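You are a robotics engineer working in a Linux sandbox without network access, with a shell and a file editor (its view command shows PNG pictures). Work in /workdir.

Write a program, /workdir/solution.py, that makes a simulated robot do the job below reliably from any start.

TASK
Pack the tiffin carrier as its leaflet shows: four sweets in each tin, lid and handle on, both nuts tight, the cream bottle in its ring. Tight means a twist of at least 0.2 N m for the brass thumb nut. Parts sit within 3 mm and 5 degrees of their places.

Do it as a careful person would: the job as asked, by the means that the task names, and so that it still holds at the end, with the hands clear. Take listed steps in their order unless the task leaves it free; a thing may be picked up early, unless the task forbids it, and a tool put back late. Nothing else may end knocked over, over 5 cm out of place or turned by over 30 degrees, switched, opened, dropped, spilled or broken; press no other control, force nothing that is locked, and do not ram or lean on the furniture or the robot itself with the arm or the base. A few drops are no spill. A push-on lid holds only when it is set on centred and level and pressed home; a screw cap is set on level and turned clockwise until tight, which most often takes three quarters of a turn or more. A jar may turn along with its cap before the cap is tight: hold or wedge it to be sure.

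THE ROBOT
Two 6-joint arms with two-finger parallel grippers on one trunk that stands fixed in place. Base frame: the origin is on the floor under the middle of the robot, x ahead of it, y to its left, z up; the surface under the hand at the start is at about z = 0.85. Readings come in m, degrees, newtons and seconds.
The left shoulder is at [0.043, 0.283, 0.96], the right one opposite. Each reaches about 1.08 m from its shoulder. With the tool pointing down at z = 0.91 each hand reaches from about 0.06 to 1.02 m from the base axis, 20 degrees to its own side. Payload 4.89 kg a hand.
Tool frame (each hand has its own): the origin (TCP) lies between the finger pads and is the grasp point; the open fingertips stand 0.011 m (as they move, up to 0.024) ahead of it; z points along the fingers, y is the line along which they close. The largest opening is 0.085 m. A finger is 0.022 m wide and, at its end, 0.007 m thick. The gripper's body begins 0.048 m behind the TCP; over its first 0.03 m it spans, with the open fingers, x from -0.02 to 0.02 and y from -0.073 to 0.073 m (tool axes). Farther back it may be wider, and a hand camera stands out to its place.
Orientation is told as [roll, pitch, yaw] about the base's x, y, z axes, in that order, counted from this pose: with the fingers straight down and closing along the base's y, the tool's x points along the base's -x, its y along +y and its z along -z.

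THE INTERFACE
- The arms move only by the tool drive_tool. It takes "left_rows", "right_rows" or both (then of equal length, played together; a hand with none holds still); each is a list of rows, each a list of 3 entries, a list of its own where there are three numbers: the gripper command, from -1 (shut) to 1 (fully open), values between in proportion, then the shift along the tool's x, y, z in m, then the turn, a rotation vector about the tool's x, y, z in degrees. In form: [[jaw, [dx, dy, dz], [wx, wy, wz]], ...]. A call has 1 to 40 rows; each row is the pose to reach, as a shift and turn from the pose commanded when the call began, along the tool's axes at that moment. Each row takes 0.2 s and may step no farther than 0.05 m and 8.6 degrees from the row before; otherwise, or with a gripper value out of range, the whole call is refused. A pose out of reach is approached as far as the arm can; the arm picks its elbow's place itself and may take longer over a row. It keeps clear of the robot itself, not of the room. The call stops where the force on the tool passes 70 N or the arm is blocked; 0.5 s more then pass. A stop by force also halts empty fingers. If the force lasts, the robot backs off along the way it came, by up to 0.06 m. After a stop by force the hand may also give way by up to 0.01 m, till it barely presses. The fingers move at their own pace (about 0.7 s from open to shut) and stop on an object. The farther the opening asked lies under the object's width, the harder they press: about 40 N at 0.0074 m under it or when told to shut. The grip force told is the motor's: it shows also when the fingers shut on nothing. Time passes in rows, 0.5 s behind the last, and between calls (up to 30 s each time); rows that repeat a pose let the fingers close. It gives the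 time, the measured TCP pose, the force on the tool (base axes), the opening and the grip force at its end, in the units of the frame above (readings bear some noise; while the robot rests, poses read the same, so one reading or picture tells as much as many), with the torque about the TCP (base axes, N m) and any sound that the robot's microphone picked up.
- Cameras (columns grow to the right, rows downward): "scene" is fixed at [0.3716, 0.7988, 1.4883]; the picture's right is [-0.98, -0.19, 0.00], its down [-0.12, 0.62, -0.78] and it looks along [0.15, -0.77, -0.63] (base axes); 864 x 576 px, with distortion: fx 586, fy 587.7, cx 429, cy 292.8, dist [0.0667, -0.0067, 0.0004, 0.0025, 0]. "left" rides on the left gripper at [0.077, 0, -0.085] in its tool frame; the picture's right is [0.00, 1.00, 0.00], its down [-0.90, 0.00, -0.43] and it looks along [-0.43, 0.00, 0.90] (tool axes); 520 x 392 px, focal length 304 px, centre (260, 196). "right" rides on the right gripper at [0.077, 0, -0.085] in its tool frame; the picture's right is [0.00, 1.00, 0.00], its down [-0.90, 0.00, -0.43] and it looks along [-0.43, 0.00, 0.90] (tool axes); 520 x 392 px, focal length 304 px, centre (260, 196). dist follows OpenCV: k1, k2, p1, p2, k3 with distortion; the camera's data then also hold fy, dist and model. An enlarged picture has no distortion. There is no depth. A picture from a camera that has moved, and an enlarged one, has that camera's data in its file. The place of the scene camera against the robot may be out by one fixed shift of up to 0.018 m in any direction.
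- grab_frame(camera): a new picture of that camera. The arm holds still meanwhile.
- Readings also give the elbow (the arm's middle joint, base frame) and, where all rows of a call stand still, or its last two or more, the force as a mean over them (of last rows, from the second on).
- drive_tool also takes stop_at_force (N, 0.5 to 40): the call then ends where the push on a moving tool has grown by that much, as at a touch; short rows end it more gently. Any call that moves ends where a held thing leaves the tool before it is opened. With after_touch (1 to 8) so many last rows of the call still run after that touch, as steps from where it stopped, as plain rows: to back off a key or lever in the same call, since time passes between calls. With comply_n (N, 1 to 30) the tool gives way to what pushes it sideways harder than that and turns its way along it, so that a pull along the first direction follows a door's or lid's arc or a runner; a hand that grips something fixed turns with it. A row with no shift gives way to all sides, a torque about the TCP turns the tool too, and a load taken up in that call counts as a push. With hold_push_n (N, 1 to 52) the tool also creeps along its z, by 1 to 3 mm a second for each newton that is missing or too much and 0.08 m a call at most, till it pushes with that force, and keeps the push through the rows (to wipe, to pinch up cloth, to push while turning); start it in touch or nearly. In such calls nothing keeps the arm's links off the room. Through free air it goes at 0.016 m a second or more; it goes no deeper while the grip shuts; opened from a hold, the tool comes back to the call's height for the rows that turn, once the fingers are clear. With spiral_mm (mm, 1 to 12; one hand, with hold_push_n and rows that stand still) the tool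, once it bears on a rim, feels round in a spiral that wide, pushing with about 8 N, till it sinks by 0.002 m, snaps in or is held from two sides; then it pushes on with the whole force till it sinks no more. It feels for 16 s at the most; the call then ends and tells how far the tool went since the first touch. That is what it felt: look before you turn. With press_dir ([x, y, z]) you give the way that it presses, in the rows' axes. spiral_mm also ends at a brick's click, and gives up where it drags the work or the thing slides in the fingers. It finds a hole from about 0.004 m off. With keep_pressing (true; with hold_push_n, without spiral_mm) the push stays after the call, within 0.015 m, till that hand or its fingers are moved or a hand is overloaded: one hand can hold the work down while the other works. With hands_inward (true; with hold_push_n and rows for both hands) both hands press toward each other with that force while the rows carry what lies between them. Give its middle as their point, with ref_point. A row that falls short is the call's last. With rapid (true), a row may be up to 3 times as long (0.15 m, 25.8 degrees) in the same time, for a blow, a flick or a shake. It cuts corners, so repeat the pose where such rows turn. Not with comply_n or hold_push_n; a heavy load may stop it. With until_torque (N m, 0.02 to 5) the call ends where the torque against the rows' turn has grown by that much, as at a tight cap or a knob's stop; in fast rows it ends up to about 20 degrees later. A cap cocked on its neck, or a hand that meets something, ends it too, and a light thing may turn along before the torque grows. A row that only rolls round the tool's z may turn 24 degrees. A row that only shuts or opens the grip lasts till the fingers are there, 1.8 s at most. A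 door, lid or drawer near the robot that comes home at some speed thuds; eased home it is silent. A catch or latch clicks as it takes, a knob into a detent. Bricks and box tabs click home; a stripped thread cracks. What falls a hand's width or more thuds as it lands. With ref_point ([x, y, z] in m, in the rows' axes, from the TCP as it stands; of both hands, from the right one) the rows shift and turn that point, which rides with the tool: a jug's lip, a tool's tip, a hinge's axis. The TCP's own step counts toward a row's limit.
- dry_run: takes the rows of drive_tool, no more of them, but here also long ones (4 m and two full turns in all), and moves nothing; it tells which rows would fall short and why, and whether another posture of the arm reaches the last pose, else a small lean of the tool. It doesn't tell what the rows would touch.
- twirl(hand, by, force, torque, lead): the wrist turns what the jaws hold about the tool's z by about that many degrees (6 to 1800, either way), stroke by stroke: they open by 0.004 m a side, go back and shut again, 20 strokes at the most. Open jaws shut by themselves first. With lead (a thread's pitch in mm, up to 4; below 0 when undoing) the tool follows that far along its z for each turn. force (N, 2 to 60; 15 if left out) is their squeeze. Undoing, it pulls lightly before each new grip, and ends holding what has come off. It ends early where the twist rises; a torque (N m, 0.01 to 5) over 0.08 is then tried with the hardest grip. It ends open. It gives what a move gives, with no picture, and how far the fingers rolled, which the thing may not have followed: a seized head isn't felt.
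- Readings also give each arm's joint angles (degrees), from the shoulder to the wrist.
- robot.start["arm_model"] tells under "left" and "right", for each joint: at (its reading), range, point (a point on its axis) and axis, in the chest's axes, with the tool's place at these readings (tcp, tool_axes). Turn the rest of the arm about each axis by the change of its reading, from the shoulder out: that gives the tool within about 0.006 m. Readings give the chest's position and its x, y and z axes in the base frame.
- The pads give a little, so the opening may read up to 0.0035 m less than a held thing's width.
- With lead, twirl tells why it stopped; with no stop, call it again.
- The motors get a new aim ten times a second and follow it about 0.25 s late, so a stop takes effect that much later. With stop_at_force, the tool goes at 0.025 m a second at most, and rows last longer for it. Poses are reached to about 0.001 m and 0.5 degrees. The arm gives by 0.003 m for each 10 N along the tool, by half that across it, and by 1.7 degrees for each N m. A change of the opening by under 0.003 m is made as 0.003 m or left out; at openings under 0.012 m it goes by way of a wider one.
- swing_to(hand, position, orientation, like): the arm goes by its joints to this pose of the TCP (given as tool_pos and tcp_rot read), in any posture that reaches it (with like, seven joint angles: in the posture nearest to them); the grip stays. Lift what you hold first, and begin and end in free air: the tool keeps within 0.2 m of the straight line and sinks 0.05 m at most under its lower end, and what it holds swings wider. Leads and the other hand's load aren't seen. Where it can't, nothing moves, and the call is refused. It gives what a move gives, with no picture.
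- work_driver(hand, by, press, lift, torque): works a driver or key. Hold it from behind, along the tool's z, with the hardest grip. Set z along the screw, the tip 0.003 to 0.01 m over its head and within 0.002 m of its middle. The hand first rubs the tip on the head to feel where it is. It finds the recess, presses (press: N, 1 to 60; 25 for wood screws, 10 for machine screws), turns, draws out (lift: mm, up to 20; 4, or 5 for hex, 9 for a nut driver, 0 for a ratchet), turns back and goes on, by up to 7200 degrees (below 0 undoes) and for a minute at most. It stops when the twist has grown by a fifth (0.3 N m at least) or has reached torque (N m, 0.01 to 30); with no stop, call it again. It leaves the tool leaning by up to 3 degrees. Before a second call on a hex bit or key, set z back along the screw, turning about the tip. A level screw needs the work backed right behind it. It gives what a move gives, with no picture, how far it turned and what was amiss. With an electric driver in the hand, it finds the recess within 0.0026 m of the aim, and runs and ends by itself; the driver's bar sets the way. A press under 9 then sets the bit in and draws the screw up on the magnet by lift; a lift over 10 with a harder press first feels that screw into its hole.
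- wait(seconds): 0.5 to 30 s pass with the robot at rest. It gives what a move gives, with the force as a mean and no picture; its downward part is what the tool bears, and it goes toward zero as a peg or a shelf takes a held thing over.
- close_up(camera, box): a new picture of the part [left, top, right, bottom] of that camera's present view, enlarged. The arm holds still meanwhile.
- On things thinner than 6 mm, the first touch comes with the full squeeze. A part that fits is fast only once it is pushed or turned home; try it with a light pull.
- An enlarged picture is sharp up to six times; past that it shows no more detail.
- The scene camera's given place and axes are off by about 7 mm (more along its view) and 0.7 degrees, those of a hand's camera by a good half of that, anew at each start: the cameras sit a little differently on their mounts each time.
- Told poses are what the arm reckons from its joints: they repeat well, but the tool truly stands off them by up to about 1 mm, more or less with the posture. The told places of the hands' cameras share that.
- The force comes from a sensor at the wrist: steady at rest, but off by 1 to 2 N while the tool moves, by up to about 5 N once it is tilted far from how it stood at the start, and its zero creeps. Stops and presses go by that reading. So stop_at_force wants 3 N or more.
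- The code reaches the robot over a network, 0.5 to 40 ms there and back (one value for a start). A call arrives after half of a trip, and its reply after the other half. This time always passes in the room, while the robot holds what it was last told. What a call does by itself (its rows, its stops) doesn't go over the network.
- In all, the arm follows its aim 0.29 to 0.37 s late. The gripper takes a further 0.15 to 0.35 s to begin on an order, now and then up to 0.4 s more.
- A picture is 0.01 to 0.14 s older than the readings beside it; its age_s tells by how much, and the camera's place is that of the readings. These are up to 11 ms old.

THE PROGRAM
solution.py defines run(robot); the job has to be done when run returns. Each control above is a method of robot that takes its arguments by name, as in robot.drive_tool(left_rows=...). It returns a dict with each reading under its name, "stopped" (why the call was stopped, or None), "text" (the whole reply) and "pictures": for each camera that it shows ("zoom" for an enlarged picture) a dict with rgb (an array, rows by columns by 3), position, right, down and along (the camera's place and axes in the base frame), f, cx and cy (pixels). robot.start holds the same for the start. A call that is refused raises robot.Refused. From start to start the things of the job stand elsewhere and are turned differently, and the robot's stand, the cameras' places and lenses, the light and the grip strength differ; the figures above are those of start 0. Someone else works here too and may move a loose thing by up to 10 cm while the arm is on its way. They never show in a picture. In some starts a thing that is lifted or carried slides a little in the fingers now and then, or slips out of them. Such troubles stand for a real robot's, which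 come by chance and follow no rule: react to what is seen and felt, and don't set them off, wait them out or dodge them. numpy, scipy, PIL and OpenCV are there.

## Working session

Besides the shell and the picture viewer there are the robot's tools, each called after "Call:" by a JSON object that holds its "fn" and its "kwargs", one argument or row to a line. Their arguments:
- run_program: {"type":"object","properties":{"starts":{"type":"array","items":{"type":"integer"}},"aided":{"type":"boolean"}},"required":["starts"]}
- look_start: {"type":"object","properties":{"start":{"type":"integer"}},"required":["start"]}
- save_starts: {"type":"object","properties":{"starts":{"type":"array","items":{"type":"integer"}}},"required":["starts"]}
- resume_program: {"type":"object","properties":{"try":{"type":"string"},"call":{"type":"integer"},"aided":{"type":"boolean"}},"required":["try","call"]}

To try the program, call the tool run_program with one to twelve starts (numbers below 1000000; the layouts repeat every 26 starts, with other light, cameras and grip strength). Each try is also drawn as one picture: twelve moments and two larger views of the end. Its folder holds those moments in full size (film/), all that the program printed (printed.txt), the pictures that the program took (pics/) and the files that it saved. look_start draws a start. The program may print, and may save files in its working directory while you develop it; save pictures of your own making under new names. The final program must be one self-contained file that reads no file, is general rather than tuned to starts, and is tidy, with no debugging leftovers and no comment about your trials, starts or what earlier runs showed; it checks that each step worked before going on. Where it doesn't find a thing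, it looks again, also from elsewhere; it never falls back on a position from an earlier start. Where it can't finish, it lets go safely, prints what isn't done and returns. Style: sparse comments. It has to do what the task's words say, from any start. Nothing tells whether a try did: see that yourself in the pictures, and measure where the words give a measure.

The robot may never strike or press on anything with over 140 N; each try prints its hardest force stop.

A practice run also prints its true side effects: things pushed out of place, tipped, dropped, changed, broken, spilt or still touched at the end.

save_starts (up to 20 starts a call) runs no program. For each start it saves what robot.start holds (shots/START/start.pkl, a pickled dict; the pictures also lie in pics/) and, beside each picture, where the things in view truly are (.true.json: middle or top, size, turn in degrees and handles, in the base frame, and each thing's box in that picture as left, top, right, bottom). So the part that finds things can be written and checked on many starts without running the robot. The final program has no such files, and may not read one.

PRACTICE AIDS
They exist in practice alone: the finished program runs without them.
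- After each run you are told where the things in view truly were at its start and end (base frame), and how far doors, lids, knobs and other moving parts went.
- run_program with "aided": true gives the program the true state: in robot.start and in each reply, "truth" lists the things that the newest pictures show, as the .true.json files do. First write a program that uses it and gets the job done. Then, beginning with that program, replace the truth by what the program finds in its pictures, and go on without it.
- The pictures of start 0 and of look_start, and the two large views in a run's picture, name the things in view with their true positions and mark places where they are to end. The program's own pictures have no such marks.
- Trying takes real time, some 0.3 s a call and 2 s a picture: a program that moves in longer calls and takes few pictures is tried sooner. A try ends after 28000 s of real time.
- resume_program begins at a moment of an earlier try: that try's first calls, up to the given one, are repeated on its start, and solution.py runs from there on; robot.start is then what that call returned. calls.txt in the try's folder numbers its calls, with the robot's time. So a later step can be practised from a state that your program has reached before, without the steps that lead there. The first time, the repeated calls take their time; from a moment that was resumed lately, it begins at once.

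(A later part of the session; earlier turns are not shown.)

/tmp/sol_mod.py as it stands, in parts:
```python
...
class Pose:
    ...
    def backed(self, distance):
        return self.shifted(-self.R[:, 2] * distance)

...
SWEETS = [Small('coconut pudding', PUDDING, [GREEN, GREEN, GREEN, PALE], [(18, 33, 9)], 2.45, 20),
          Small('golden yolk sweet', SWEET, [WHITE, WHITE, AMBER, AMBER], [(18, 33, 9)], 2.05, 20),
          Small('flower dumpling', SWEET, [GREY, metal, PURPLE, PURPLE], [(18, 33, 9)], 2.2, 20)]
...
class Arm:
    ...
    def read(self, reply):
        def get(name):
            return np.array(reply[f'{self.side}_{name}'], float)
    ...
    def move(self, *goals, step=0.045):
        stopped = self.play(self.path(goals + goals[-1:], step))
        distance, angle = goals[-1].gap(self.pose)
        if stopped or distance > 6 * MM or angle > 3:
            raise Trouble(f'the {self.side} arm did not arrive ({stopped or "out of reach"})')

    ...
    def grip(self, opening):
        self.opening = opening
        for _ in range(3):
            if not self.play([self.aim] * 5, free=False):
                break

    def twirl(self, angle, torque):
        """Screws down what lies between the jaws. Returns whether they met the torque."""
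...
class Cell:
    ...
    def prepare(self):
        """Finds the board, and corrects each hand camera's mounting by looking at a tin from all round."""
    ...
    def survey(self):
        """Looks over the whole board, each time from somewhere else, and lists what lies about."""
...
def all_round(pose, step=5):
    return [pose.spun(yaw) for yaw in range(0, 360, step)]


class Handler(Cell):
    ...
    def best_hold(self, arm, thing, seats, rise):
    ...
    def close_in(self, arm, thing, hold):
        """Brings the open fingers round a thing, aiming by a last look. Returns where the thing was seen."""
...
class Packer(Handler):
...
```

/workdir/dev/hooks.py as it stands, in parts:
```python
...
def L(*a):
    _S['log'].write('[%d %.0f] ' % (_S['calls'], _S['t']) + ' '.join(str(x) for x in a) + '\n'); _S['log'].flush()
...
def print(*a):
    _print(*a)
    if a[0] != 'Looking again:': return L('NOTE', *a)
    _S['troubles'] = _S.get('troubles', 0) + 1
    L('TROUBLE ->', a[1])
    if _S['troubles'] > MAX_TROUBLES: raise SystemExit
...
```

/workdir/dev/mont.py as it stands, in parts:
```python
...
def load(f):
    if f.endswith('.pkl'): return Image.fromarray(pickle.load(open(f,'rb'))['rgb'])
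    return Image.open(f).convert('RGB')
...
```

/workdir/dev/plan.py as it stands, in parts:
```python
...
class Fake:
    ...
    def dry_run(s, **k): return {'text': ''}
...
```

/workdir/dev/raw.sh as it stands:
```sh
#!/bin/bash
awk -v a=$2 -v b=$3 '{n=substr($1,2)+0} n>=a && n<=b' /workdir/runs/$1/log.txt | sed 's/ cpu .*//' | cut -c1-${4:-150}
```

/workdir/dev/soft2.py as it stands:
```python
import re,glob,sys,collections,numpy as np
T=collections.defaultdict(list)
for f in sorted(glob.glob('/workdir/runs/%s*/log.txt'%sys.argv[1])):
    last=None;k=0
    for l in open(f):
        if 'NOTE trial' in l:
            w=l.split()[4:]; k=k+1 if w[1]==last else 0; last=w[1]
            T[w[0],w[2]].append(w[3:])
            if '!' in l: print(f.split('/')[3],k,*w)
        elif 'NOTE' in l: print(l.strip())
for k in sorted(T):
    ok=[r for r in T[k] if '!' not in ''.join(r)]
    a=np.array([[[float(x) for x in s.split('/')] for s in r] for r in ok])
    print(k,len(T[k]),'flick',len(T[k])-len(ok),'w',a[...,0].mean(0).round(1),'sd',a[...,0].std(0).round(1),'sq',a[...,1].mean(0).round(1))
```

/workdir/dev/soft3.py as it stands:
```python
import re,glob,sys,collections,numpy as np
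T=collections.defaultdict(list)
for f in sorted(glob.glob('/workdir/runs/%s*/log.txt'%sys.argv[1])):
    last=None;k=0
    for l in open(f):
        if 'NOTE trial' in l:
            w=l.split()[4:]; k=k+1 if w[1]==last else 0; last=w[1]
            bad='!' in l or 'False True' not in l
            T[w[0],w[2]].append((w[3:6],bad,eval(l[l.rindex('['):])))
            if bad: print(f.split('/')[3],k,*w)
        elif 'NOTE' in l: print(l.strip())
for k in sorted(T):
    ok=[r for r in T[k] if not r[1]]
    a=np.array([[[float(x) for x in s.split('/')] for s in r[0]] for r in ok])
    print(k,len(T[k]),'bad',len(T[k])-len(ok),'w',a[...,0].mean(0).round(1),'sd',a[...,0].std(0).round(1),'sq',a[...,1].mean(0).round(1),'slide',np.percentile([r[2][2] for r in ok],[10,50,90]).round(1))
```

```bash
cd /workdir; Q=1 python3 dev/lg.py 037_start188 | cut -c1-200 | head -60; grep -n "grip right\|stopped" runs/037_start188/log.txt | grep -v "38.0" | cut -c1-120 | head -40
```

```text
   128 survey coc 60/24 54 51 47 | gol 43 42 42 42 | flo 66/25 57 54 50 | thu 60 56 | cre 64 | yel 100 100 | pin 100 | lid 100 | han 100
     L[-0.   0.4 -0.8]t0.9 0.08
136/104s green :
   136 TROUBLE -> the next part was not found where it can be taken
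   225 survey coc 61/24 58 56 52 | gol 47 43 41 40 26/86 24/86 | flo 59/25 54 54 53 | thu 61 58 | cre 57 | yel 100 100 | pin 100 | lid 100 | han 100
     L[-0.4 -0.3 -0.6]t0.9 0.08
231/162s green :
   231 TROUBLE -> the next part was not found where it can be taken
   322 survey coc 56/24 56 47 46 | gol 46 43 43 35 28 | flo 58 53/25 49 49 | thu 58 53 | cre 62 | yel 100 100 | pin 100 | lid 100 | han 100
     L[-0.2  0.9 -1.4]t0.7 0.08
330/220s green :
   330 TROUBLE -> the next part was not found where it can be taken
   421 survey coc 60/22 53 51 47 | gol 42 42 41 39 20 20/91 | flo 64/24 56 52 51 | thu 57 56 | cre 65
547/440s coconu: icoc.68 r(428,-156 t24) g31.3/1.0 .54 .57 .64 ASIDE
667/602s golden: igol.40 r(819,-301 t0)
   676 TROUBLE -> the golden yolk sweet is no longer there
   765 survey gol 49 44 41 26/86 25/87 | flo 57/24 57 54 53 | thu 58 56 | cre 56 23/179 | pin 100 | lid 100 | han 100
823/738s golden: igol.43 iflo.55 r(745,-405 t0) g30.9/0.9 .50 .42 .58 ASIDE
849/782s golden: igol.43 d*4 icre.16 icre.19 igol.15 icre.09 igol.08 igol.17
   906 TROUBLE -> the next part was not found where it can be taken
   997 survey gol 41 24 | flo 58 54 53/25 49 | thu 53 52 | cre 55 | pin 100 | lid 100 | han 100
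997/879s golden: igol.42 igol.13 igol.15 icre.25 igol.12 igol.08 igol.15
   1050 TROUBLE -> the next part was not found where it can be taken
   1141 survey gol 42 26/91 20/91 | flo 63/24 55 54 52 | thu 56 54 | cre 63 | pin 100 | lid 100 | han 100
1141/1003s golden: igol.43 icre.17 igol.14 igol.14 igol.13 igol.07 igol.14
   1190 TROUBLE -> the next part was not found where it can be taken
   1279 survey gol 44 27/86 24/86 | flo 59/24 56 53 53 | thu 60 54 | cre 57 | pin 100 | lid 100 | han 100
1279/1127s golden: igol.43 icre.19 icre.16 icre.04 igol.08 igol.14 igol.10
   1334 TROUBLE -> the next part was not found where it can be taken
   1334 exit
   1334 END
160:[470 344] drive_tool stopped: stopped in row 5 (right hand): the held thing left the tool; the commanded pose is now
161:[471 345] grip right asked 30.6 width 31.3 squeeze 0.0 cpu 0.0
162:[472 347] grip right asked 34.5 width 35.4 squeeze 0.1 cpu 0.0
163:[473 349] grip right asked 30.1 width 30.3 squeeze 0.3 cpu 0.0
185:[501 383] grip right asked 30.6 width 29.6 squeeze 2.2 cpu 0.0
208:[529 421] grip right asked 30.6 width 30.9 squeeze 1.2 cpu 0.0
232:[562 461] grip right asked 30.6 width 31.3 squeeze 1.0 cpu 0.0
246:[580 489] grip right asked 30.6 width 30.9 squeeze 1.3 cpu 0.0
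295:[649 584] grip right asked 30.9 width 32.6 squeeze 3.8 cpu 0.0
348:[776 684] grip right asked 30.9 width 32.3 squeeze 1.6 cpu 0.0
371:[805 716] grip right asked 30.9 width 32.6 squeeze 2.6 cpu 0.0
396:[841 769] grip right asked 30.8 width 30.9 squeeze 0.9 cpu 0.0
```

```bash
cd /workdir; Q=1 python3 dev/lg.py 037_start206 600 1200 | cut -c1-200 | head -40; grep  "grip right\|stopped\|seek" runs/037_start206/log.txt | grep -v "38.0" | sed 's/cpu.*//' | cut -c1-130 | tail -22
```

```text
   632 survey gol 47 45 44 41 | flo 57 45 41 37 | thu 55 44 | cre 62 | pin 100 | lid 100 | han 100
744/729s pink t: i0.92 r(458,-384 t0) g4.0/29.5 T27. T6.3 L[0.9 0.7 0. ]t0.2 0.85
841/856s flower: iflo.43 r(770,-360 t0) g31.2/0.4 .30 .50 .54 ASIDE
889/922s flower: iflo.39 r(740,-276 t0) g30.8/0.3 .40 .53 .10
   907 TROUBLE -> the flower dumpling has slipped
     .00 ASIDE
   1004 survey gol 22 | flo 62/85 | thu 54 36 | cre 72 | lid 100 | han 100
1004/977s flower: iflo.49 igol.18 igol.11 igol.13 igol.13 igol.15 igol.12
   1063 TROUBLE -> the next part was not found where it can be taken
   1153 survey gol | flo 50/84 | thu 56 47 | cre 63 | lid 100 | han 100
1153/1102s flower: iflo.51 iflo.11 igol.20 igol.18 igol.11 igol.14
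[723 700] seek right golden yolk sweet (627.4 -426.0 870.7 t0.1 y-0.0) hold [ 627. -426.  890.] yaw -10 lean [0. 0. 0.] 
[727 709] grip right asked 30.9 width 31.9 squeeze 2.4 
[760 740] seek right pink tin (458.2 -384.5 858.4 t0.2 y89.8) hold [ 519. -384.  910.] yaw -90 lean [-0. -0.  0.] 
[765 752] grip right asked 0.0 width 4.0 squeeze 29.5 
[778 772] grip right asked 15.0 width 14.8 squeeze 0.1 
[791 787] seek right flower dumpling (504.3 -268.2 870.7 t0.1 y-0.0) hold [ 504. -268.  890.] yaw -0 lean [0. 0. 0.] 
[796 796] grip right asked 30.8 width 30.8 squeeze 0.9 
[819 822] seek right flower dumpling (710.3 -183.1 870.4 t0.1 y-0.0) hold [ 710. -183.  889.] yaw 80 lean [0. 0. 0.] 
[823 833] drive_tool stopped: stopped in row 5 (right hand): the held thing left the tool; the commanded pose is now the measured 
[824 834] grip right asked 30.8 width 31.2 squeeze 0.3 
[848 862] seek right flower dumpling (770.3 -359.6 862.4 t0.1 y0.0) hold [ 765. -360.  884.] yaw -0 lean [0. 0. 0.] 
[853 872] grip right asked 30.8 width 31.2 squeeze 0.4 
[867 892] seek right flower dumpling (499.9 19.8 870.7 t0.0 y-0.0) hold [500.  20. 890.] yaw 30 lean [0. 0. 0.] 
[872 902] grip right asked 30.8 width 30.8 squeeze 0.8 
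[895 927] seek right flower dumpling (739.5 -275.9 862.2 t0.0 y-0.0) hold [ 739. -276.  881.] yaw -0 lean [0. 0. 0.] 
[900 936] grip right asked 30.8 width 31.5 squeeze 0.0 
[901 938] grip right asked 34.8 width 34.4 squeeze 0.1 
[902 940] grip right asked 30.3 width 30.8 squeeze 0.3 
[1063 1078] trouble in seek the next part was not found where it can be taken
[1206 1210] trouble in seek the next part was not found where it can be taken
[1352 1343] trouble in seek the next part was not found where it can be taken
[1501 1478] trouble in seek the next part was not found where it can be taken
```

```bash
cd /workdir; dev/raw.sh 037_start188 460 530 150 | grep -v "fit measure" | head -50; echo; dev/raw.sh 037_start206 895 912 150; python3 - <<'E'
import cv2,glob,numpy as np
def sheet(r,sel,W=1750):
    fs=[f for f in sorted(glob.glob(r+'ov_*')) if sel(int(f.split('ov_')[1][:4]),f)]
    rows=[];row=[]
    for f in fs:
        im=cv2.imread(f)
        if sum(i.shape[1] for i in row)+im.shape[1]>W: rows.append(row);row=[]
        row.append(im)
    rows.append(row);rows=[np.hstack(x) for x in rows];w=max(x.shape[1] for x in rows)
    cv2.imwrite('pics/m1.png',np.vstack([np.pad(x,((0,0),(0,w-x.shape[1]),(0,0))) for x in rows[:5]]))
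sheet('runs/037_start188/',lambda n,f: (460<=n<=512 and ('load_seen' in f or 'close_in' in f)) or (590<=n<=600 and 'check_sw' in f))
E
```

```text
[466 334]  identify inspect coconut pudding (619.3 -296.3 867.7 t0.1 y0.0) score 0.55 
[466 334] seek right coconut pudding (619.3 -296.3 867.7 t0.1 y0.0) hold [ 619. -296.  890.] yaw 30 lean [0. 0. 0.]
[468 339]  guess close_in coconut pudding (619.6 -296.0 867.6 t0.1 y0.0) moved [ 0.3  0.3 -0.1] score 0.62 
[469 342] touch right False left [ 0.5  0.2 -0.4] F [ 0.3 -0.1 -0.3] T [ 0.03  0.05 -0.02]
[470 344] drive_tool stopped: stopped in row 5 (right hand): the held thing left the tool; the commanded pose is now the measured one | 
[471 345] grip right asked 30.6 width 31.3 squeeze 0.0
[472 347] grip right asked 34.5 width 35.4 squeeze 0.1
[473 349] grip right asked 30.1 width 30.3 squeeze 0.3
[474 349]  guess load_seen coconut pudding (620.0 -296.6 868.0 t0.1 y-0.0) moved [ 0.3 -0.6 -0.1] score 0.58 
[476 351]  guess load_seen coconut pudding (619.6 -296.5 927.6 t0.1 y-0.0) moved [ 0.3 -0.4 -0.1] score 0.53 
[476 351] regard_load coconut pudding (0.4 0.1 21.5 t179.8 y-150.2) w 30.3 sq 0.5
[478 355]  guess load_seen coconut pudding (689.4 -0.4 1061.2 t0.4 y20.0) moved [ 0.4 -0.3 -0.3] score 0.62 
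[478 355] regard_load coconut pudding (0.5 0.2 21.7 t179.8 y-150.2) w 30.3 sq 0.7
[481 357]  guess load_seen coconut pudding (687.8 -1.8 908.7 t0.4 y20.0) moved [ 0.3 -0.2 -0.2] score 0.57 
[481 357] regard_load coconut pudding (0.5 0.3 21.7 t179.8 y-150.2) w 29.9 sq 0.4
[484 360] touch right False left [ 0.1 -0.7 -0.1] F [ 0.2  0.  -0.5] T [ 0.01  0.07 -0.01]
[485 362] grip right asked 38.0 width 38.1 squeeze 0.1
[491 368]  guess check_sweets coconut pudding (687.2 -1.8 883.4 t2.8 y90.1) moved [-0.7 -0.3 -0.7] score 0.42 
[491 368] === STEP coconut pudding
[497 374]  identify inspect coconut pudding (642.3 -372.4 867.5 t0.1 y0.0) score 0.56 
[497 374] seek right coconut pudding (642.3 -372.4 867.5 t0.1 y0.0) hold [ 642. -372.  889.] yaw -10 lean [0. 0. 0.]
[499 378]  guess close_in coconut pudding (642.7 -372.4 867.4 t0.1 y0.0) moved [ 0.4 -0.  -0.1] score 0.62 
[500 381] touch right False left [ 0.6 -0.3  0.5] F [ 0.  -0.3  0.3] T [ 0.05  0.02 -0.01]
[501 383] grip right asked 30.6 width 29.6 squeeze 2.2
[502 383]  guess load_seen coconut pudding (642.6 -373.0 867.4 t0.1 y0.0) moved [-0.1 -0.5 -0.2] score 0.32 
[504 385]  guess load_seen coconut pudding (642.0 -373.3 926.7 t0.1 y0.0) moved [-0.1 -0.8  0. ] score 0.34 
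[504 385] regard_load coconut pudding (0.6 -0.3 22.2 t179.9 y170.1) w 29.6 sq 2.0
[506 391]  guess load_seen coconut pudding (688.2 -50.2 1058.7 t0.2 y139.9) moved [-0.1 -0.2 -1.4] score 0.61 
[506 391] regard_load coconut pudding (0.7 0.6 23.6 t179.9 y170.1) w 29.6 sq 1.1
[509 393]  guess load_seen coconut pudding (688.9 -50.2 909.0 t0.3 y140.2) moved [ 0.1 -0.1 -1. ] score 0.56 
[509 393] regard_load coconut pudding (0.7 0.4 23.1 t179.9 y170.1) w 29.6 sq 1.3
[512 396] touch right False left [ 0.3 -0.3  0.2] F [ 0.  -0.3 -0.1] T [ 0.06  0.04 -0.02]
[513 398] grip right asked 38.0 width 38.1 squeeze 0.0
[519 406]  guess check_sweets coconut pudding (687.3 -1.8 883.5 t2.7 y90.1) moved [-0.7 -0.3 -0.5] score 0.43 
[519 406]  guess check_sweets coconut pudding (689.9 -51.0 884.0 t1.9 y90.1) moved [ 1.8 -0.5 -0.1] score 0.46 
[519 406] === STEP coconut pudding
[525 412]  identify inspect coconut pudding (543.6 -219.1 867.6 t0.1 y0.0) score 0.58 
[525 412] seek right coconut pudding (543.6 -219.1 867.6 t0.1 y0.0) hold [ 544. -219.  890.] yaw 20 lean [0. 0. 0.]
[527 416]  guess close_in coconut pudding (543.8 -219.1 867.5 t0.1 y0.0) moved [ 0.3 -0.  -0.1] score 0.65 
[528 419] touch right False left [ 0.3  0.3 -0.1] F [ 0.1 -0.5  0. ] T [ 0.09  0.02 -0.03]
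[529 421] grip right asked 30.6 width 30.9 squeeze 1.2
[530 421]  guess load_seen coconut pudding (544.2 -219.7 867.6 t0.1 y0.0) moved [ 0.4 -0.7 -0. ] score 0.66 

[895 927]  identify inspect flower dumpling (739.5 -275.9 862.2 t0.0 y-0.0) score 0.39 
[895 927] seek right flower dumpling (739.5 -275.9 862.2 t0.0 y-0.0) hold [ 739. -276.  881.] yaw -0 lean [0. 0. 0.]
[897 931]  guess close_in flower dumpling (740.9 -275.2 862.2 t0.0 y-0.0) moved [ 1.4  0.6 -0. ] score 0.51 
[899 934] touch right False left [-0.2 -0.3  0.1] F [-0.3 -0.1  0.1] T [ 0.   -0.03  0.03]
[900 936] grip right asked 30.8 width 31.5 squeeze 0.0
[901 938] grip right asked 34.8 width 34.4 squeeze 0.1
[902 940] grip right asked 30.3 width 30.8 squeeze 0.3
[903 940]  guess load_seen flower dumpling (740.9 -275.3 862.3 t0.0 y-0.0) moved [ 0.   0.3 -0. ] score 0.40 
[905 942]  guess load_seen flower dumpling (741.1 -274.7 921.1 t0.0 y-0.0) moved [ 0.   0.5 -0.8] score 0.53 
[905 942] regard_load flower dumpling (-0.2 0.3 19.8 t179.7 y-179.9) w 30.8 sq 0.6
[907 945]  guess load_seen flower dumpling (592.1 -92.1 1068.4 t0.3 y50.1) moved [ 0.1 -0.1  3.6] score 0.10 
[907 945] trouble in regard_load the flower dumpling has slipped
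[907 945] TROUBLE -> the flower dumpling has slipped
[909 948]  guess load_seen flower dumpling (500.5 20.3 902.2 t0.1 y29.9) moved [0. 0. 0.] score 0.00 
[909 948] trouble in regard_load the flower dumpling has slipped
[910 951] touch right False left [-0.2  0.7  0.6] F [-0.4  0.3  0.1] T [-0.02 -0.05  0.02]
[911 953] grip right asked 38.0 width 38.4 squeeze 0.0
[912 955] set_aside (499.8 20.6 870.6 t0.1 y29.9)
```

View /workdir/pics/m1.png

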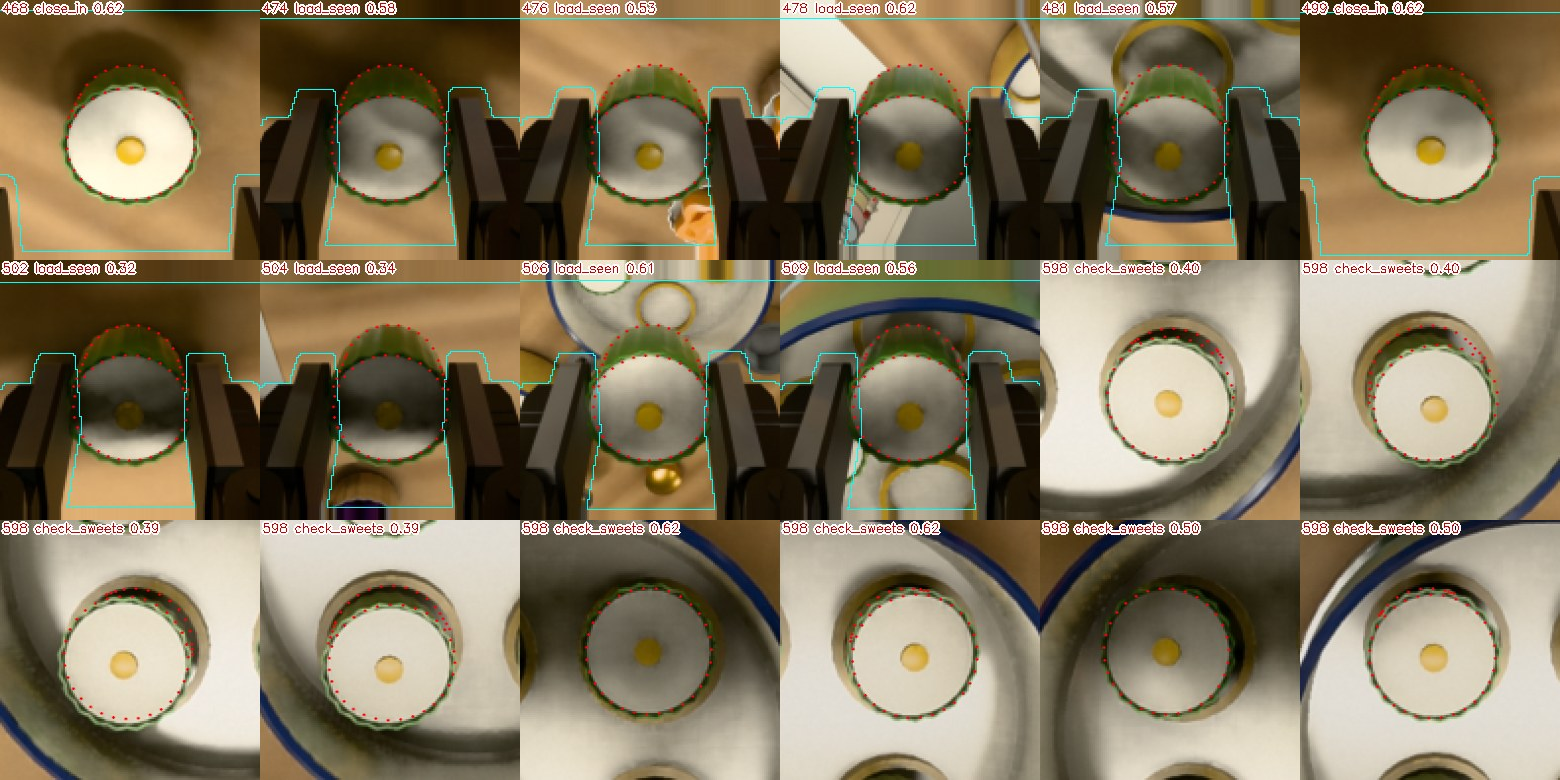

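```bash
cd /workdir; cat > dev/sh.py <<'E'
import cv2,glob,numpy as np
def sheet_of(items,W=1750,out='m1'):
    fs=[]
    for run,sel in items:
        fs+=[f for f in sorted(glob.glob(f'/workdir/runs/{run}/ov_*')) if sel(int(f.split('ov_')[1][:4]),f)]
    rows=[];row=[]
    for f in fs:
        im=cv2.imread(f)
        if sum(i.shape[1] for i in row)+im.shape[1]>W: rows.append(row);row=[]
        row.append(im)
    rows.append(row);rows=[np.hstack(x) for x in rows];w=max(x.shape[1] for x in rows)
    cv2.imwrite(f'/workdir/pics/{out}.png',np.vstack([np.pad(x,((0,0),(0,w-x.shape[1]),(0,0))) for x in rows[:5]]))
E
cd dev; python3 - <<'E'
from sh import *
sheet_of([('037_start206',lambda n,f: 897<=n<=909 or 1005<n<1015),('037_start188',lambda n,f: 668<=n<=677 or 850<n<858)])
E
python3 soft3.py 031 | head -40 | cut -c1-140
```

```text
Traceback (most recent call last):
  File "/workdir/dev/soft3.py", line 9, in <module>
    T[w[0],w[2]].append((w[3:6],bad,eval(l[l.rindex('['):])))
                                    ~~~~^^^^^^^^^^^^^^^^^^^
  File "<string>", line 1
    [138 110] NOTE trial coc 567,-413 c 35.3/0.1 32.3/0.8 30.0/1.5 30.0/1.7
     ^^^^^^^
SyntaxError: invalid syntax. Perhaps you forgot a comma?
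```

View /workdir/pics/m1.png

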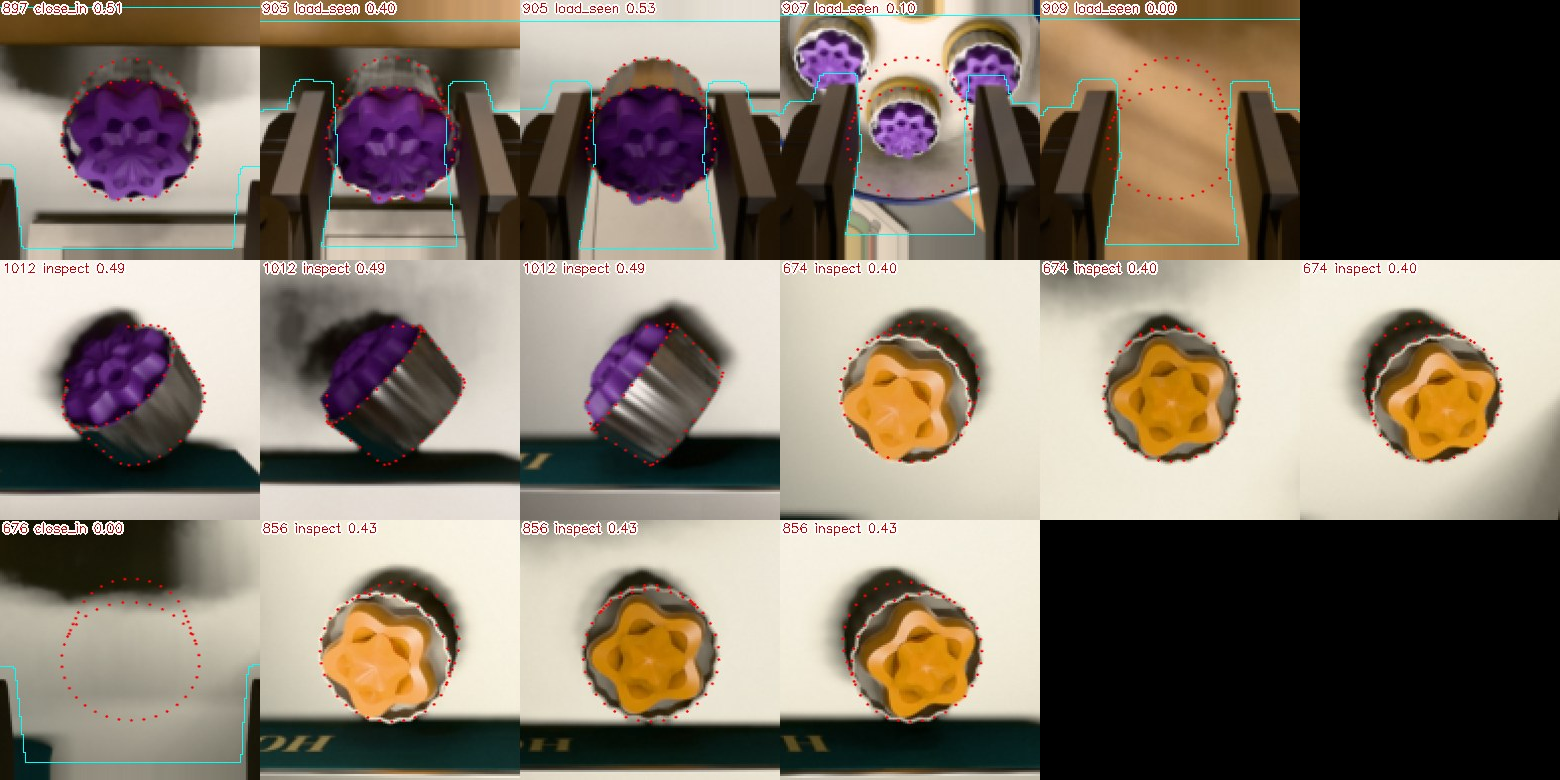

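```bash
cd /workdir/dev; python3 soft2.py 031 | cut -c1-150 | tail -50;  python3 soft3.py 032 | head -30 | cut -c1-130; for r in ../runs/03[3-7]*; do echo -n "$(basename $r | cut -c1-3,10-):$(grep -m1 'asked 0.0' $r/log.txt | sed 's/.*squeeze //; s/ cpu.*//') "; done
```

```text
031_start102 3 flo 770,-360 b 37.2/0.1 33.8/0.1 !30.8/1.0 30.4/0.6
031_start102 3 coc 567,-347 b 36.9/0.1 33.8/0.1 !30.4/1.9 30.0/1.6
031_start102 7 coc 566,-281 e 36.1/0.1 33.1/0.0 30.0/13.6 !30.8/0.3
031_start102 9 flo 740,-277 d 35.0/0.1 !29.6/1.5 30.0/1.3
031_start102 8 flo 504,-269 b 37.2/0.1 33.8/0.0 !30.0/1.0 30.0/0.7
031_start102 7 flo 710,-184 c 35.3/0.0 32.3/0.1 !30.8/0.0 29.3/1.8
031_start104 0 coc 627,-430 a 36.5/0.1 33.3/0.1 37.6/0.1 !35.2/1.1
031_start104 0 flo 728,-278 e 35.9/0.0 33.3/0.1 !31.5/3.9 !39.5/1.3
[220 211] NOTE skipped flo the flower dumpling is no longer there
031_start104 0 flo 746,-166 b 37.2/0.0 34.0/0.1 !29.6/0.3 29.6/1.0
031_start104 4 flo 788,-104 d 34.8/0.2 !39.1/0.7 30.0/1.4
031_start104 2 coc 433,-14 b 36.9/0.1 34.0/0.0 !31.2/4.0 30.4/0.8
031_start114 0 flo 676,-378 e 36.0/0.0 33.1/0.0 !30.5/0.5 30.7/1.3
031_start114 1 coc 567,-364 d 34.8/0.1 !30.5/0.8 30.5/0.5
031_start114 1 coc 559,-309 c 34.8/0.0 31.9/0.5 !29.5/0.4 29.5/0.6
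031_start114 4 flo 696,-298 c 35.3/0.0 31.9/0.1 !34.8/2.1 29.3/0.8
031_start114 3 coc 567,-165 a 36.5/0.1 32.4/0.1 !30.0/1.2 30.0/0.5
031_start114 2 flo 738,-126 a 35.5/0.1 32.9/0.1 !29.5/0.1 29.5/1.0
031_start114 1 coc 393,4 d 34.8/0.0 !30.0/0.3 30.0/0.1
031_start66 8 coc 623,-332 d 34.8/0.1 !30.0/0.9 30.0/0.6
031_start66 6 flo 814,-202 d 34.8/0.0 33.1/0.1 !30.7/3.3
031_start66 3 coc 602,-183 d 34.8/0.1 !29.5/0.1 29.5/0.3
031_start66 0 coc 531,-118 d 34.8/0.1 !28.8/0.1 29.3/0.2
031_start66 8 coc 432,-68 e 36.0/0.0 33.1/0.1 !30.4/0.8 30.4/0.8
031_start66 7 flo 782,-26 a 36.4/0.1 32.4/0.0 !29.3/1.2 29.3/1.3
('coc', 'a') 18 flick 2 w [36.2 32.7 29.7 29.8] sd [0.4 0.3 0.5 0.5] sq [0.1 0.2 1.8 1.8]
('coc', 'b') 17 flick 2 w [37.2 33.9 30.2 30.2] sd [0.2 0.3 0.4 0.4] sq [0.1 0.  1.2 1.4]
('coc', 'c') 17 flick 1 w [35.1 32.  29.4 29.4] sd [0.2 0.3 0.3 0.3] sq [0.1 0.4 2.  2.1]
('coc', 'd') 21 flick 5 w [35.  30.2 30.1] sd [0.3 0.3 0.3] sq [0.1 1.4 1.3]
('coc', 'e') 16 flick 2 w [36.4 33.1 30.5 30.4] sd [0.4 0.3 0.3 0.3] sq [0.1 0.1 1.2 1.2]
('flo', 'a') 16 flick 2 w [36.1 32.7 29.8 29.8] sd [0.3 0.2 0.2 0.2] sq [0.1 0.1 1.6 1.4]
('flo', 'b') 19 flick 3 w [37.1 34.  30.1 30.1] sd [0.3 0.3 0.3 0.3] sq [0.1 0.1 1.4 1.3]
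('flo', 'c') 17 flick 2 w [35.1 32.  29.3 29.3] sd [0.2 0.2 0.4 0.4] sq [0.1 0.4 2.1 1.9]
('flo', 'd') 15 flick 3 w [34.8 30.3 30.2] sd [0.3 0.2 0.2] sq [0.1 1.3 1.2]
('flo', 'e') 15 flick 2 w [36.7 33.1 30.4 30.4] sd [0.3 0.3 0.3 0.3] sq [0.1 0.1 1.  1.1]
032_start102 0 coc 566,-413 30.7 33.8/0.1 !40.3/0.0 31.2/1.0 | False True [-0.2, -0.4, -0.4]
[144 121] NOTE skipped flo the flower dumpling is no longer there
032_start102 1 coc 566,-347 32.0 35.3/0.1 31.9/0.1 31.9/0.0 | False False [-0.0, -0.1, -3.7]
032_start102 4 flo 739,-278 30.7 34.6/0.0 !31.2/0.1 31.2/0.1 | False True [-0.1, -0.2, -0.0]
032_start102 0 flo 504,-269 31.6 35.3/0.0 31.9/0.0 31.9/0.1 | False False [0.1, -0.2, 7.2]
032_start102 0 coc 582,-212 31.6 35.3/0.1 31.9/0.1 31.9/0.0 | False False [0.0, 0.1, 5.6]
032_start102 0 flo 710,-184 30.7 33.8/0.0 !32.3/0.6 31.2/1.1 | False True [-0.1, 0.0, 0.9]
032_start103 2 flo 620,-375 30.7 33.9/0.0 !30.7/0.0 31.4/0.6 | False True [0.0, -0.6, 0.6]
032_start103 5 flo 742,-255 31.2 34.9/0.0 30.1/1.9 30.1/1.4 | True True [-0.0, -0.3, -0.2]
032_start103 2 gol 679,-254 32.0 35.5/0.1 32.3/0.1 32.3/0.1 | False False [0.0, 0.1, -3.1]
[351 394] NOTE skipped coc the coconut pudding is no longer there
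032_start103 6 coc 611,-163 32.0 35.2/0.1 32.0/0.2 32.0/0.1 | False False [0.0, -0.0, 6.7]
032_start103 7 coc 529,-112 32.0 34.9/0.0 32.0/0.0 32.0/0.0 | False False [-0.0, -0.1, 1.1]
032_start103 1 flo 788,-52 31.6 35.2/0.1 32.0/0.1 32.0/0.0 | False False [0.0, 0.1, -3.8]
032_start107 0 flo 796,-363 31.2 34.5/0.1 !31.6/0.1 31.9/0.3 | False True [-0.1, -0.2, -0.4]
032_start107 6 coc 676,-308 31.6 35.1/0.0 32.5/0.3 32.5/0.1 | False False [-0.0, 0.0, -0.5]
032_start107 1 flo 796,-296 30.7 34.5/0.1 !30.4/0.0 30.7/0.1 | False True [0.0, -0.3, 0.0]
032_start107 4 coc 607,-216 30.7 34.5/1.2 31.9/2.6 31.9/2.9 | False False [-0.0, 0.2, -3.3]
032_start107 1 flo 807,-178 31.2 34.5/0.0 32.8/0.9 !31.9/0.1 | False True [-0.2, -0.1, -0.3]
032_start107 1 coc 644,-144 30.7 33.9/0.0 30.4/2.9 !40.0/0.0 | False True [-0.1, -0.2, 0.3]
032_start113 1 coc 816,-476 31.2 34.4/0.0 33.2/0.2 !31.6/0.1 | False True [0.1, -0.3, -0.5]
032_start113 0 flo 760,-464 31.2 34.8/0.1 28.0/15.7 !31.2/0.1 | False True [-0.1, -0.2, 0.0]
032_start113 2 flo 864,-420 31.6 34.8/0.0 32.0/0.1 32.0/0.0 | False False [0.0, 0.1, 7.3]
032_start113 7 coc 513,-369 30.7 34.4/0.0 !30.8/0.0 31.2/0.3 | False True [-0.2, -0.4, 0.6]
032_start113 5 flo 844,-276 30.7 34.0/0.1 !30.8/0.2 30.8/0.4 | False True [-0.1, 0.1, -0.3]
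032_start113 4 coc 641,-249 31.6 34.8/0.1 32.0/0.0 32.0/0.1 | False False [0.0, 0.2, -3.3]
032_start113 0 coc 568,-70 30.7 34.0/0.1 30.4/6.7 !32.0/1.7 | False True [-0.1, 0.2, 0.6]
('coc', '30.7') 18 bad 5 w [34. 31. 31.] sd [0.4 0.5 0.5] sq [0.1 0.7 0.7] slide [-0.2  0.5  1.3]
('coc', '31.2') 14 bad 1 w [34.6 31.5 31.5] sd [0.4 0.5 0.5] sq [0.1 0.5 0.6] slide [-1.   0.3  0.8]
('coc', '31.6') 18 bad 3 w [35.  31.8 31.8] sd [0.3 0.2 0.2] sq [0.  0.6 0.4] slide [-1.4  0.4  0.8]
033130:32.6 033135:39.6 033140:17.8 033149:19.4 034130:32.6 034135:39.3 034140:17.8 034149:19.3 035163:24.0 035167:27.7 035170:31.7 035171:34.6 035172:25.5 035176:37.9 035178:19.1 035179:32.0 036179:32.0 036186:37.6 036188:34.0 036190:18.5 036194:28.6 036195:21.7 036199:39.6 036200:23.4 037179:31.5 037186:37.3 037188:33.5 037203:18.9 037206:29.5 037210:18.8 037215:26.2 037222:39.4 
```

```bash
cd /workdir; ls shots | head -30 | tr '\n' ' '; python3 - <<'E'
import json,glob,numpy as np,collections
D=collections.defaultdict(list)
for d in glob.glob('shots/*'):
    T={}
    for f in glob.glob(d+'/**/*.true.json',recursive=True):
        j=json.load(open(f)); j=j if isinstance(j,list) else j['things']
        for t in j: T[(t['name'],tuple(t.get('centre',t.get('top',[0]))))]=t
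    fr=[t for t in T.values() if t['name']=='tiffin frame']
    if not fr: continue
    c=np.array(fr[0]['centre'])+[0.0246-0.06,0,0]; c[2]=0.858
    for t in T.values():
        if not any(w in t['name'] for w in ('tiffin','pudding','sweet','dumpling','nut','bottle')):
            D[t['name']].append((np.round((np.array(t.get('centre',t.get('top')))-c)*1e3).tolist(),t.get('size'),t.get('turn',t.get('yaw'))))
for k,v in D.items(): print(k,len(v),collections.Counter(map(str,v)).most_common(3))
E
```

```text
0 1 10 11 12 13 14 15 16 17 18 19 2 20 21 22 23 24 25 3 4 5 6 7 8 9 
```

```bash
cd /workdir; cat dev/build.py; cat > dev/exp_line.py <<'E'
def EXPERIMENT(robot):
    p = Packer(robot); p.prepare(); p.survey()
    arm = p.arms[1]
    def row(w, dz=0.0): return [w / 42.5 - 1, [0, 0, dz], [0, 0, 0]]
    r = robot.dry_run(right_rows=[row(85)])
    L('NOTE dry keys', sorted(r))
    cheap = 'right_grip_width' in r
    def poll(w):
        return robot.dry_run(right_rows=[row(w)]) if cheap else robot.close_up(camera='right', box=[200, 250, 320, 340])
    def show(r, t0): return '%.2f:%s%.1f/%.1f' % (r['time'] - t0, '!' * bool(r.get('stopped')), r['right_grip_width'] * 1e3, r['right_finger_force'])
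    things = [t for t in p.loose if t.kind.soft and t.score > 0.36 and t.pose.tilt < 5]
    things.sort(key=lambda t: t.kind is SWEETS[1])
    for n, thing in enumerate(things[:8]):
        try:
            hold = p.best_hold(arm, thing, all_round(thing.pose), 0.03)[1]
            if hold is None: continue
            p.close_in(arm, thing, hold)
            if n in (2, 5, 7):
                for k in range(2):
                    r = robot.twirl(hand='right', by=-6, force=3, lead=-1)
                    L('NOTE twirl', thing.kind.name[:3], r['time'], r['right_grip_width'], r['right_finger_force'], r['stopped'], [x for x in r['text'].split('\n') if not x.startswith(('left', 'right', 'chest', 'time'))])
                    arm.read(robot.wait(seconds=1)); L('NOTE after', arm.width, arm.squeeze)
                    arm.aim = arm.pose; arm.grip(hold.open)
            else:
                for k in range(3):
                    t0 = poll(44)['time']
                    r = robot.drive_tool(right_rows=[row(30.3, 0.0002 * (-1) ** k)]); out = [show(r, t0)]
                    while r['time'] - t0 < 2.1 and len(out) < 22:
                        if cheap: _time.sleep(0.05)
                        r = poll(30.3); out.append(show(r, t0))
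                    last = None; short = []
                    for o in out:
                        if o.split(':')[1] != last: short.append(o)
                        last = o.split(':')[1]
                    L('NOTE line', thing.kind.name[:3], n, ' '.join(short))
                    arm.read(r); arm.aim = arm.pose; arm.grip(hold.open)
            arm.move(arm.aim.backed(0.04))
        except Trouble as e:
            L('NOTE skipped', e)
            with contextlib.suppress(Trouble): arm.move(arm.aim.backed(0.03))
E
python3 dev/build.py dev/exp_line.py
```

```text
"""build.py [final] | [resume RUN CALL] [extra file or code ...]"""
import sys, glob, os
a = sys.argv[1:]
s = ''.join(open(f).read() for f in sorted(glob.glob('/workdir/src/*.py')))
if a[:1] != ['final']:
    s += open('/workdir/dev/hooks.py').read()
    if a[:1] == ['resume']:
        s += 'STATE = %r\nCALL0 = %d\n' % (open('/workdir/runs/%s/state_%04d.txt' % (a[1], int(a[2]))).read(), int(a[2])); a = a[3:]
    for x in a: s += (open(x).read() if os.path.exists(x) else x) + '\n'
compile(s, 'solution.py', 'exec')
open('/workdir/solution.py', 'w').write(s); print(len(s.splitlines()), 'lines')
2064 lines
```

```bash
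cd /workdir; ls; wc -l src/*; cat dev/exp_line.py; ls runs | tail -5
```

```text
dev
pics
runs
shots
solution.py
src
start0
  142 src/00_head.py
  193 src/10_shapes.py
  303 src/20_vision.py
  207 src/25_parts.py
  242 src/30_arm.py
  279 src/40_cell.py
  510 src/50_job.py
 1876 total
def EXPERIMENT(robot):
    p = Packer(robot); p.prepare(); p.survey()
    arm = p.arms[1]
    def row(w, dz=0.0): return [w / 42.5 - 1, [0, 0, dz], [0, 0, 0]]
    r = robot.dry_run(right_rows=[row(85)])
    L('NOTE dry keys', sorted(r))
    cheap = 'right_grip_width' in r
    def poll(w):
        return robot.dry_run(right_rows=[row(w)]) if cheap else robot.close_up(camera='right', box=[200, 250, 320, 340])
    def show(r, t0): return '%.2f:%s%.1f/%.1f' % (r['time'] - t0, '!' * bool(r.get('stopped')), r['right_grip_width'] * 1e3, r['right_finger_force'])
    things = [t for t in p.loose if t.kind.soft and t.score > 0.36 and t.pose.tilt < 5]
    things.sort(key=lambda t: t.kind is SWEETS[1])
    for n, thing in enumerate(things[:8]):
        try:
            hold = p.best_hold(arm, thing, all_round(thing.pose), 0.03)[1]
            if hold is None: continue
            p.close_in(arm, thing, hold)
            if n in (2, 5, 7):
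                for k in range(2):
                    r = robot.twirl(hand='right', by=-6, force=3, lead=-1)
                    L('NOTE twirl', thing.kind.name[:3], r['time'], r['right_grip_width'], r['right_finger_force'], r['stopped'], [x for x in r['text'].split('\n') if not x.startswith(('left', 'right', 'chest', 'time'))])
                    arm.read(robot.wait(seconds=1)); L('NOTE after', arm.width, arm.squeeze)
                    arm.aim = arm.pose; arm.grip(hold.open)
            else:
                for k in range(3):
                    t0 = poll(44)['time']
                    r = robot.drive_tool(right_rows=[row(30.3, 0.0002 * (-1) ** k)]); out = [show(r, t0)]
                    while r['time'] - t0 < 2.1 and len(out) < 22:
                        if cheap: _time.sleep(0.05)
                        r = poll(30.3); out.append(show(r, t0))
                    last = None; short = []
                    for o in out:
                        if o.split(':')[1] != last: short.append(o)
                        last = o.split(':')[1]
                    L('NOTE line', thing.kind.name[:3], n, ' '.join(short))
                    arm.read(r); arm.aim = arm.pose; arm.grip(hold.open)
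            arm.move(arm.aim.backed(0.04))
        except Trouble as e:
            L('NOTE skipped', e)
            with contextlib.suppress(Trouble): arm.move(arm.aim.backed(0.03))
037_start203
037_start206
037_start210
037_start215
037_start222
```

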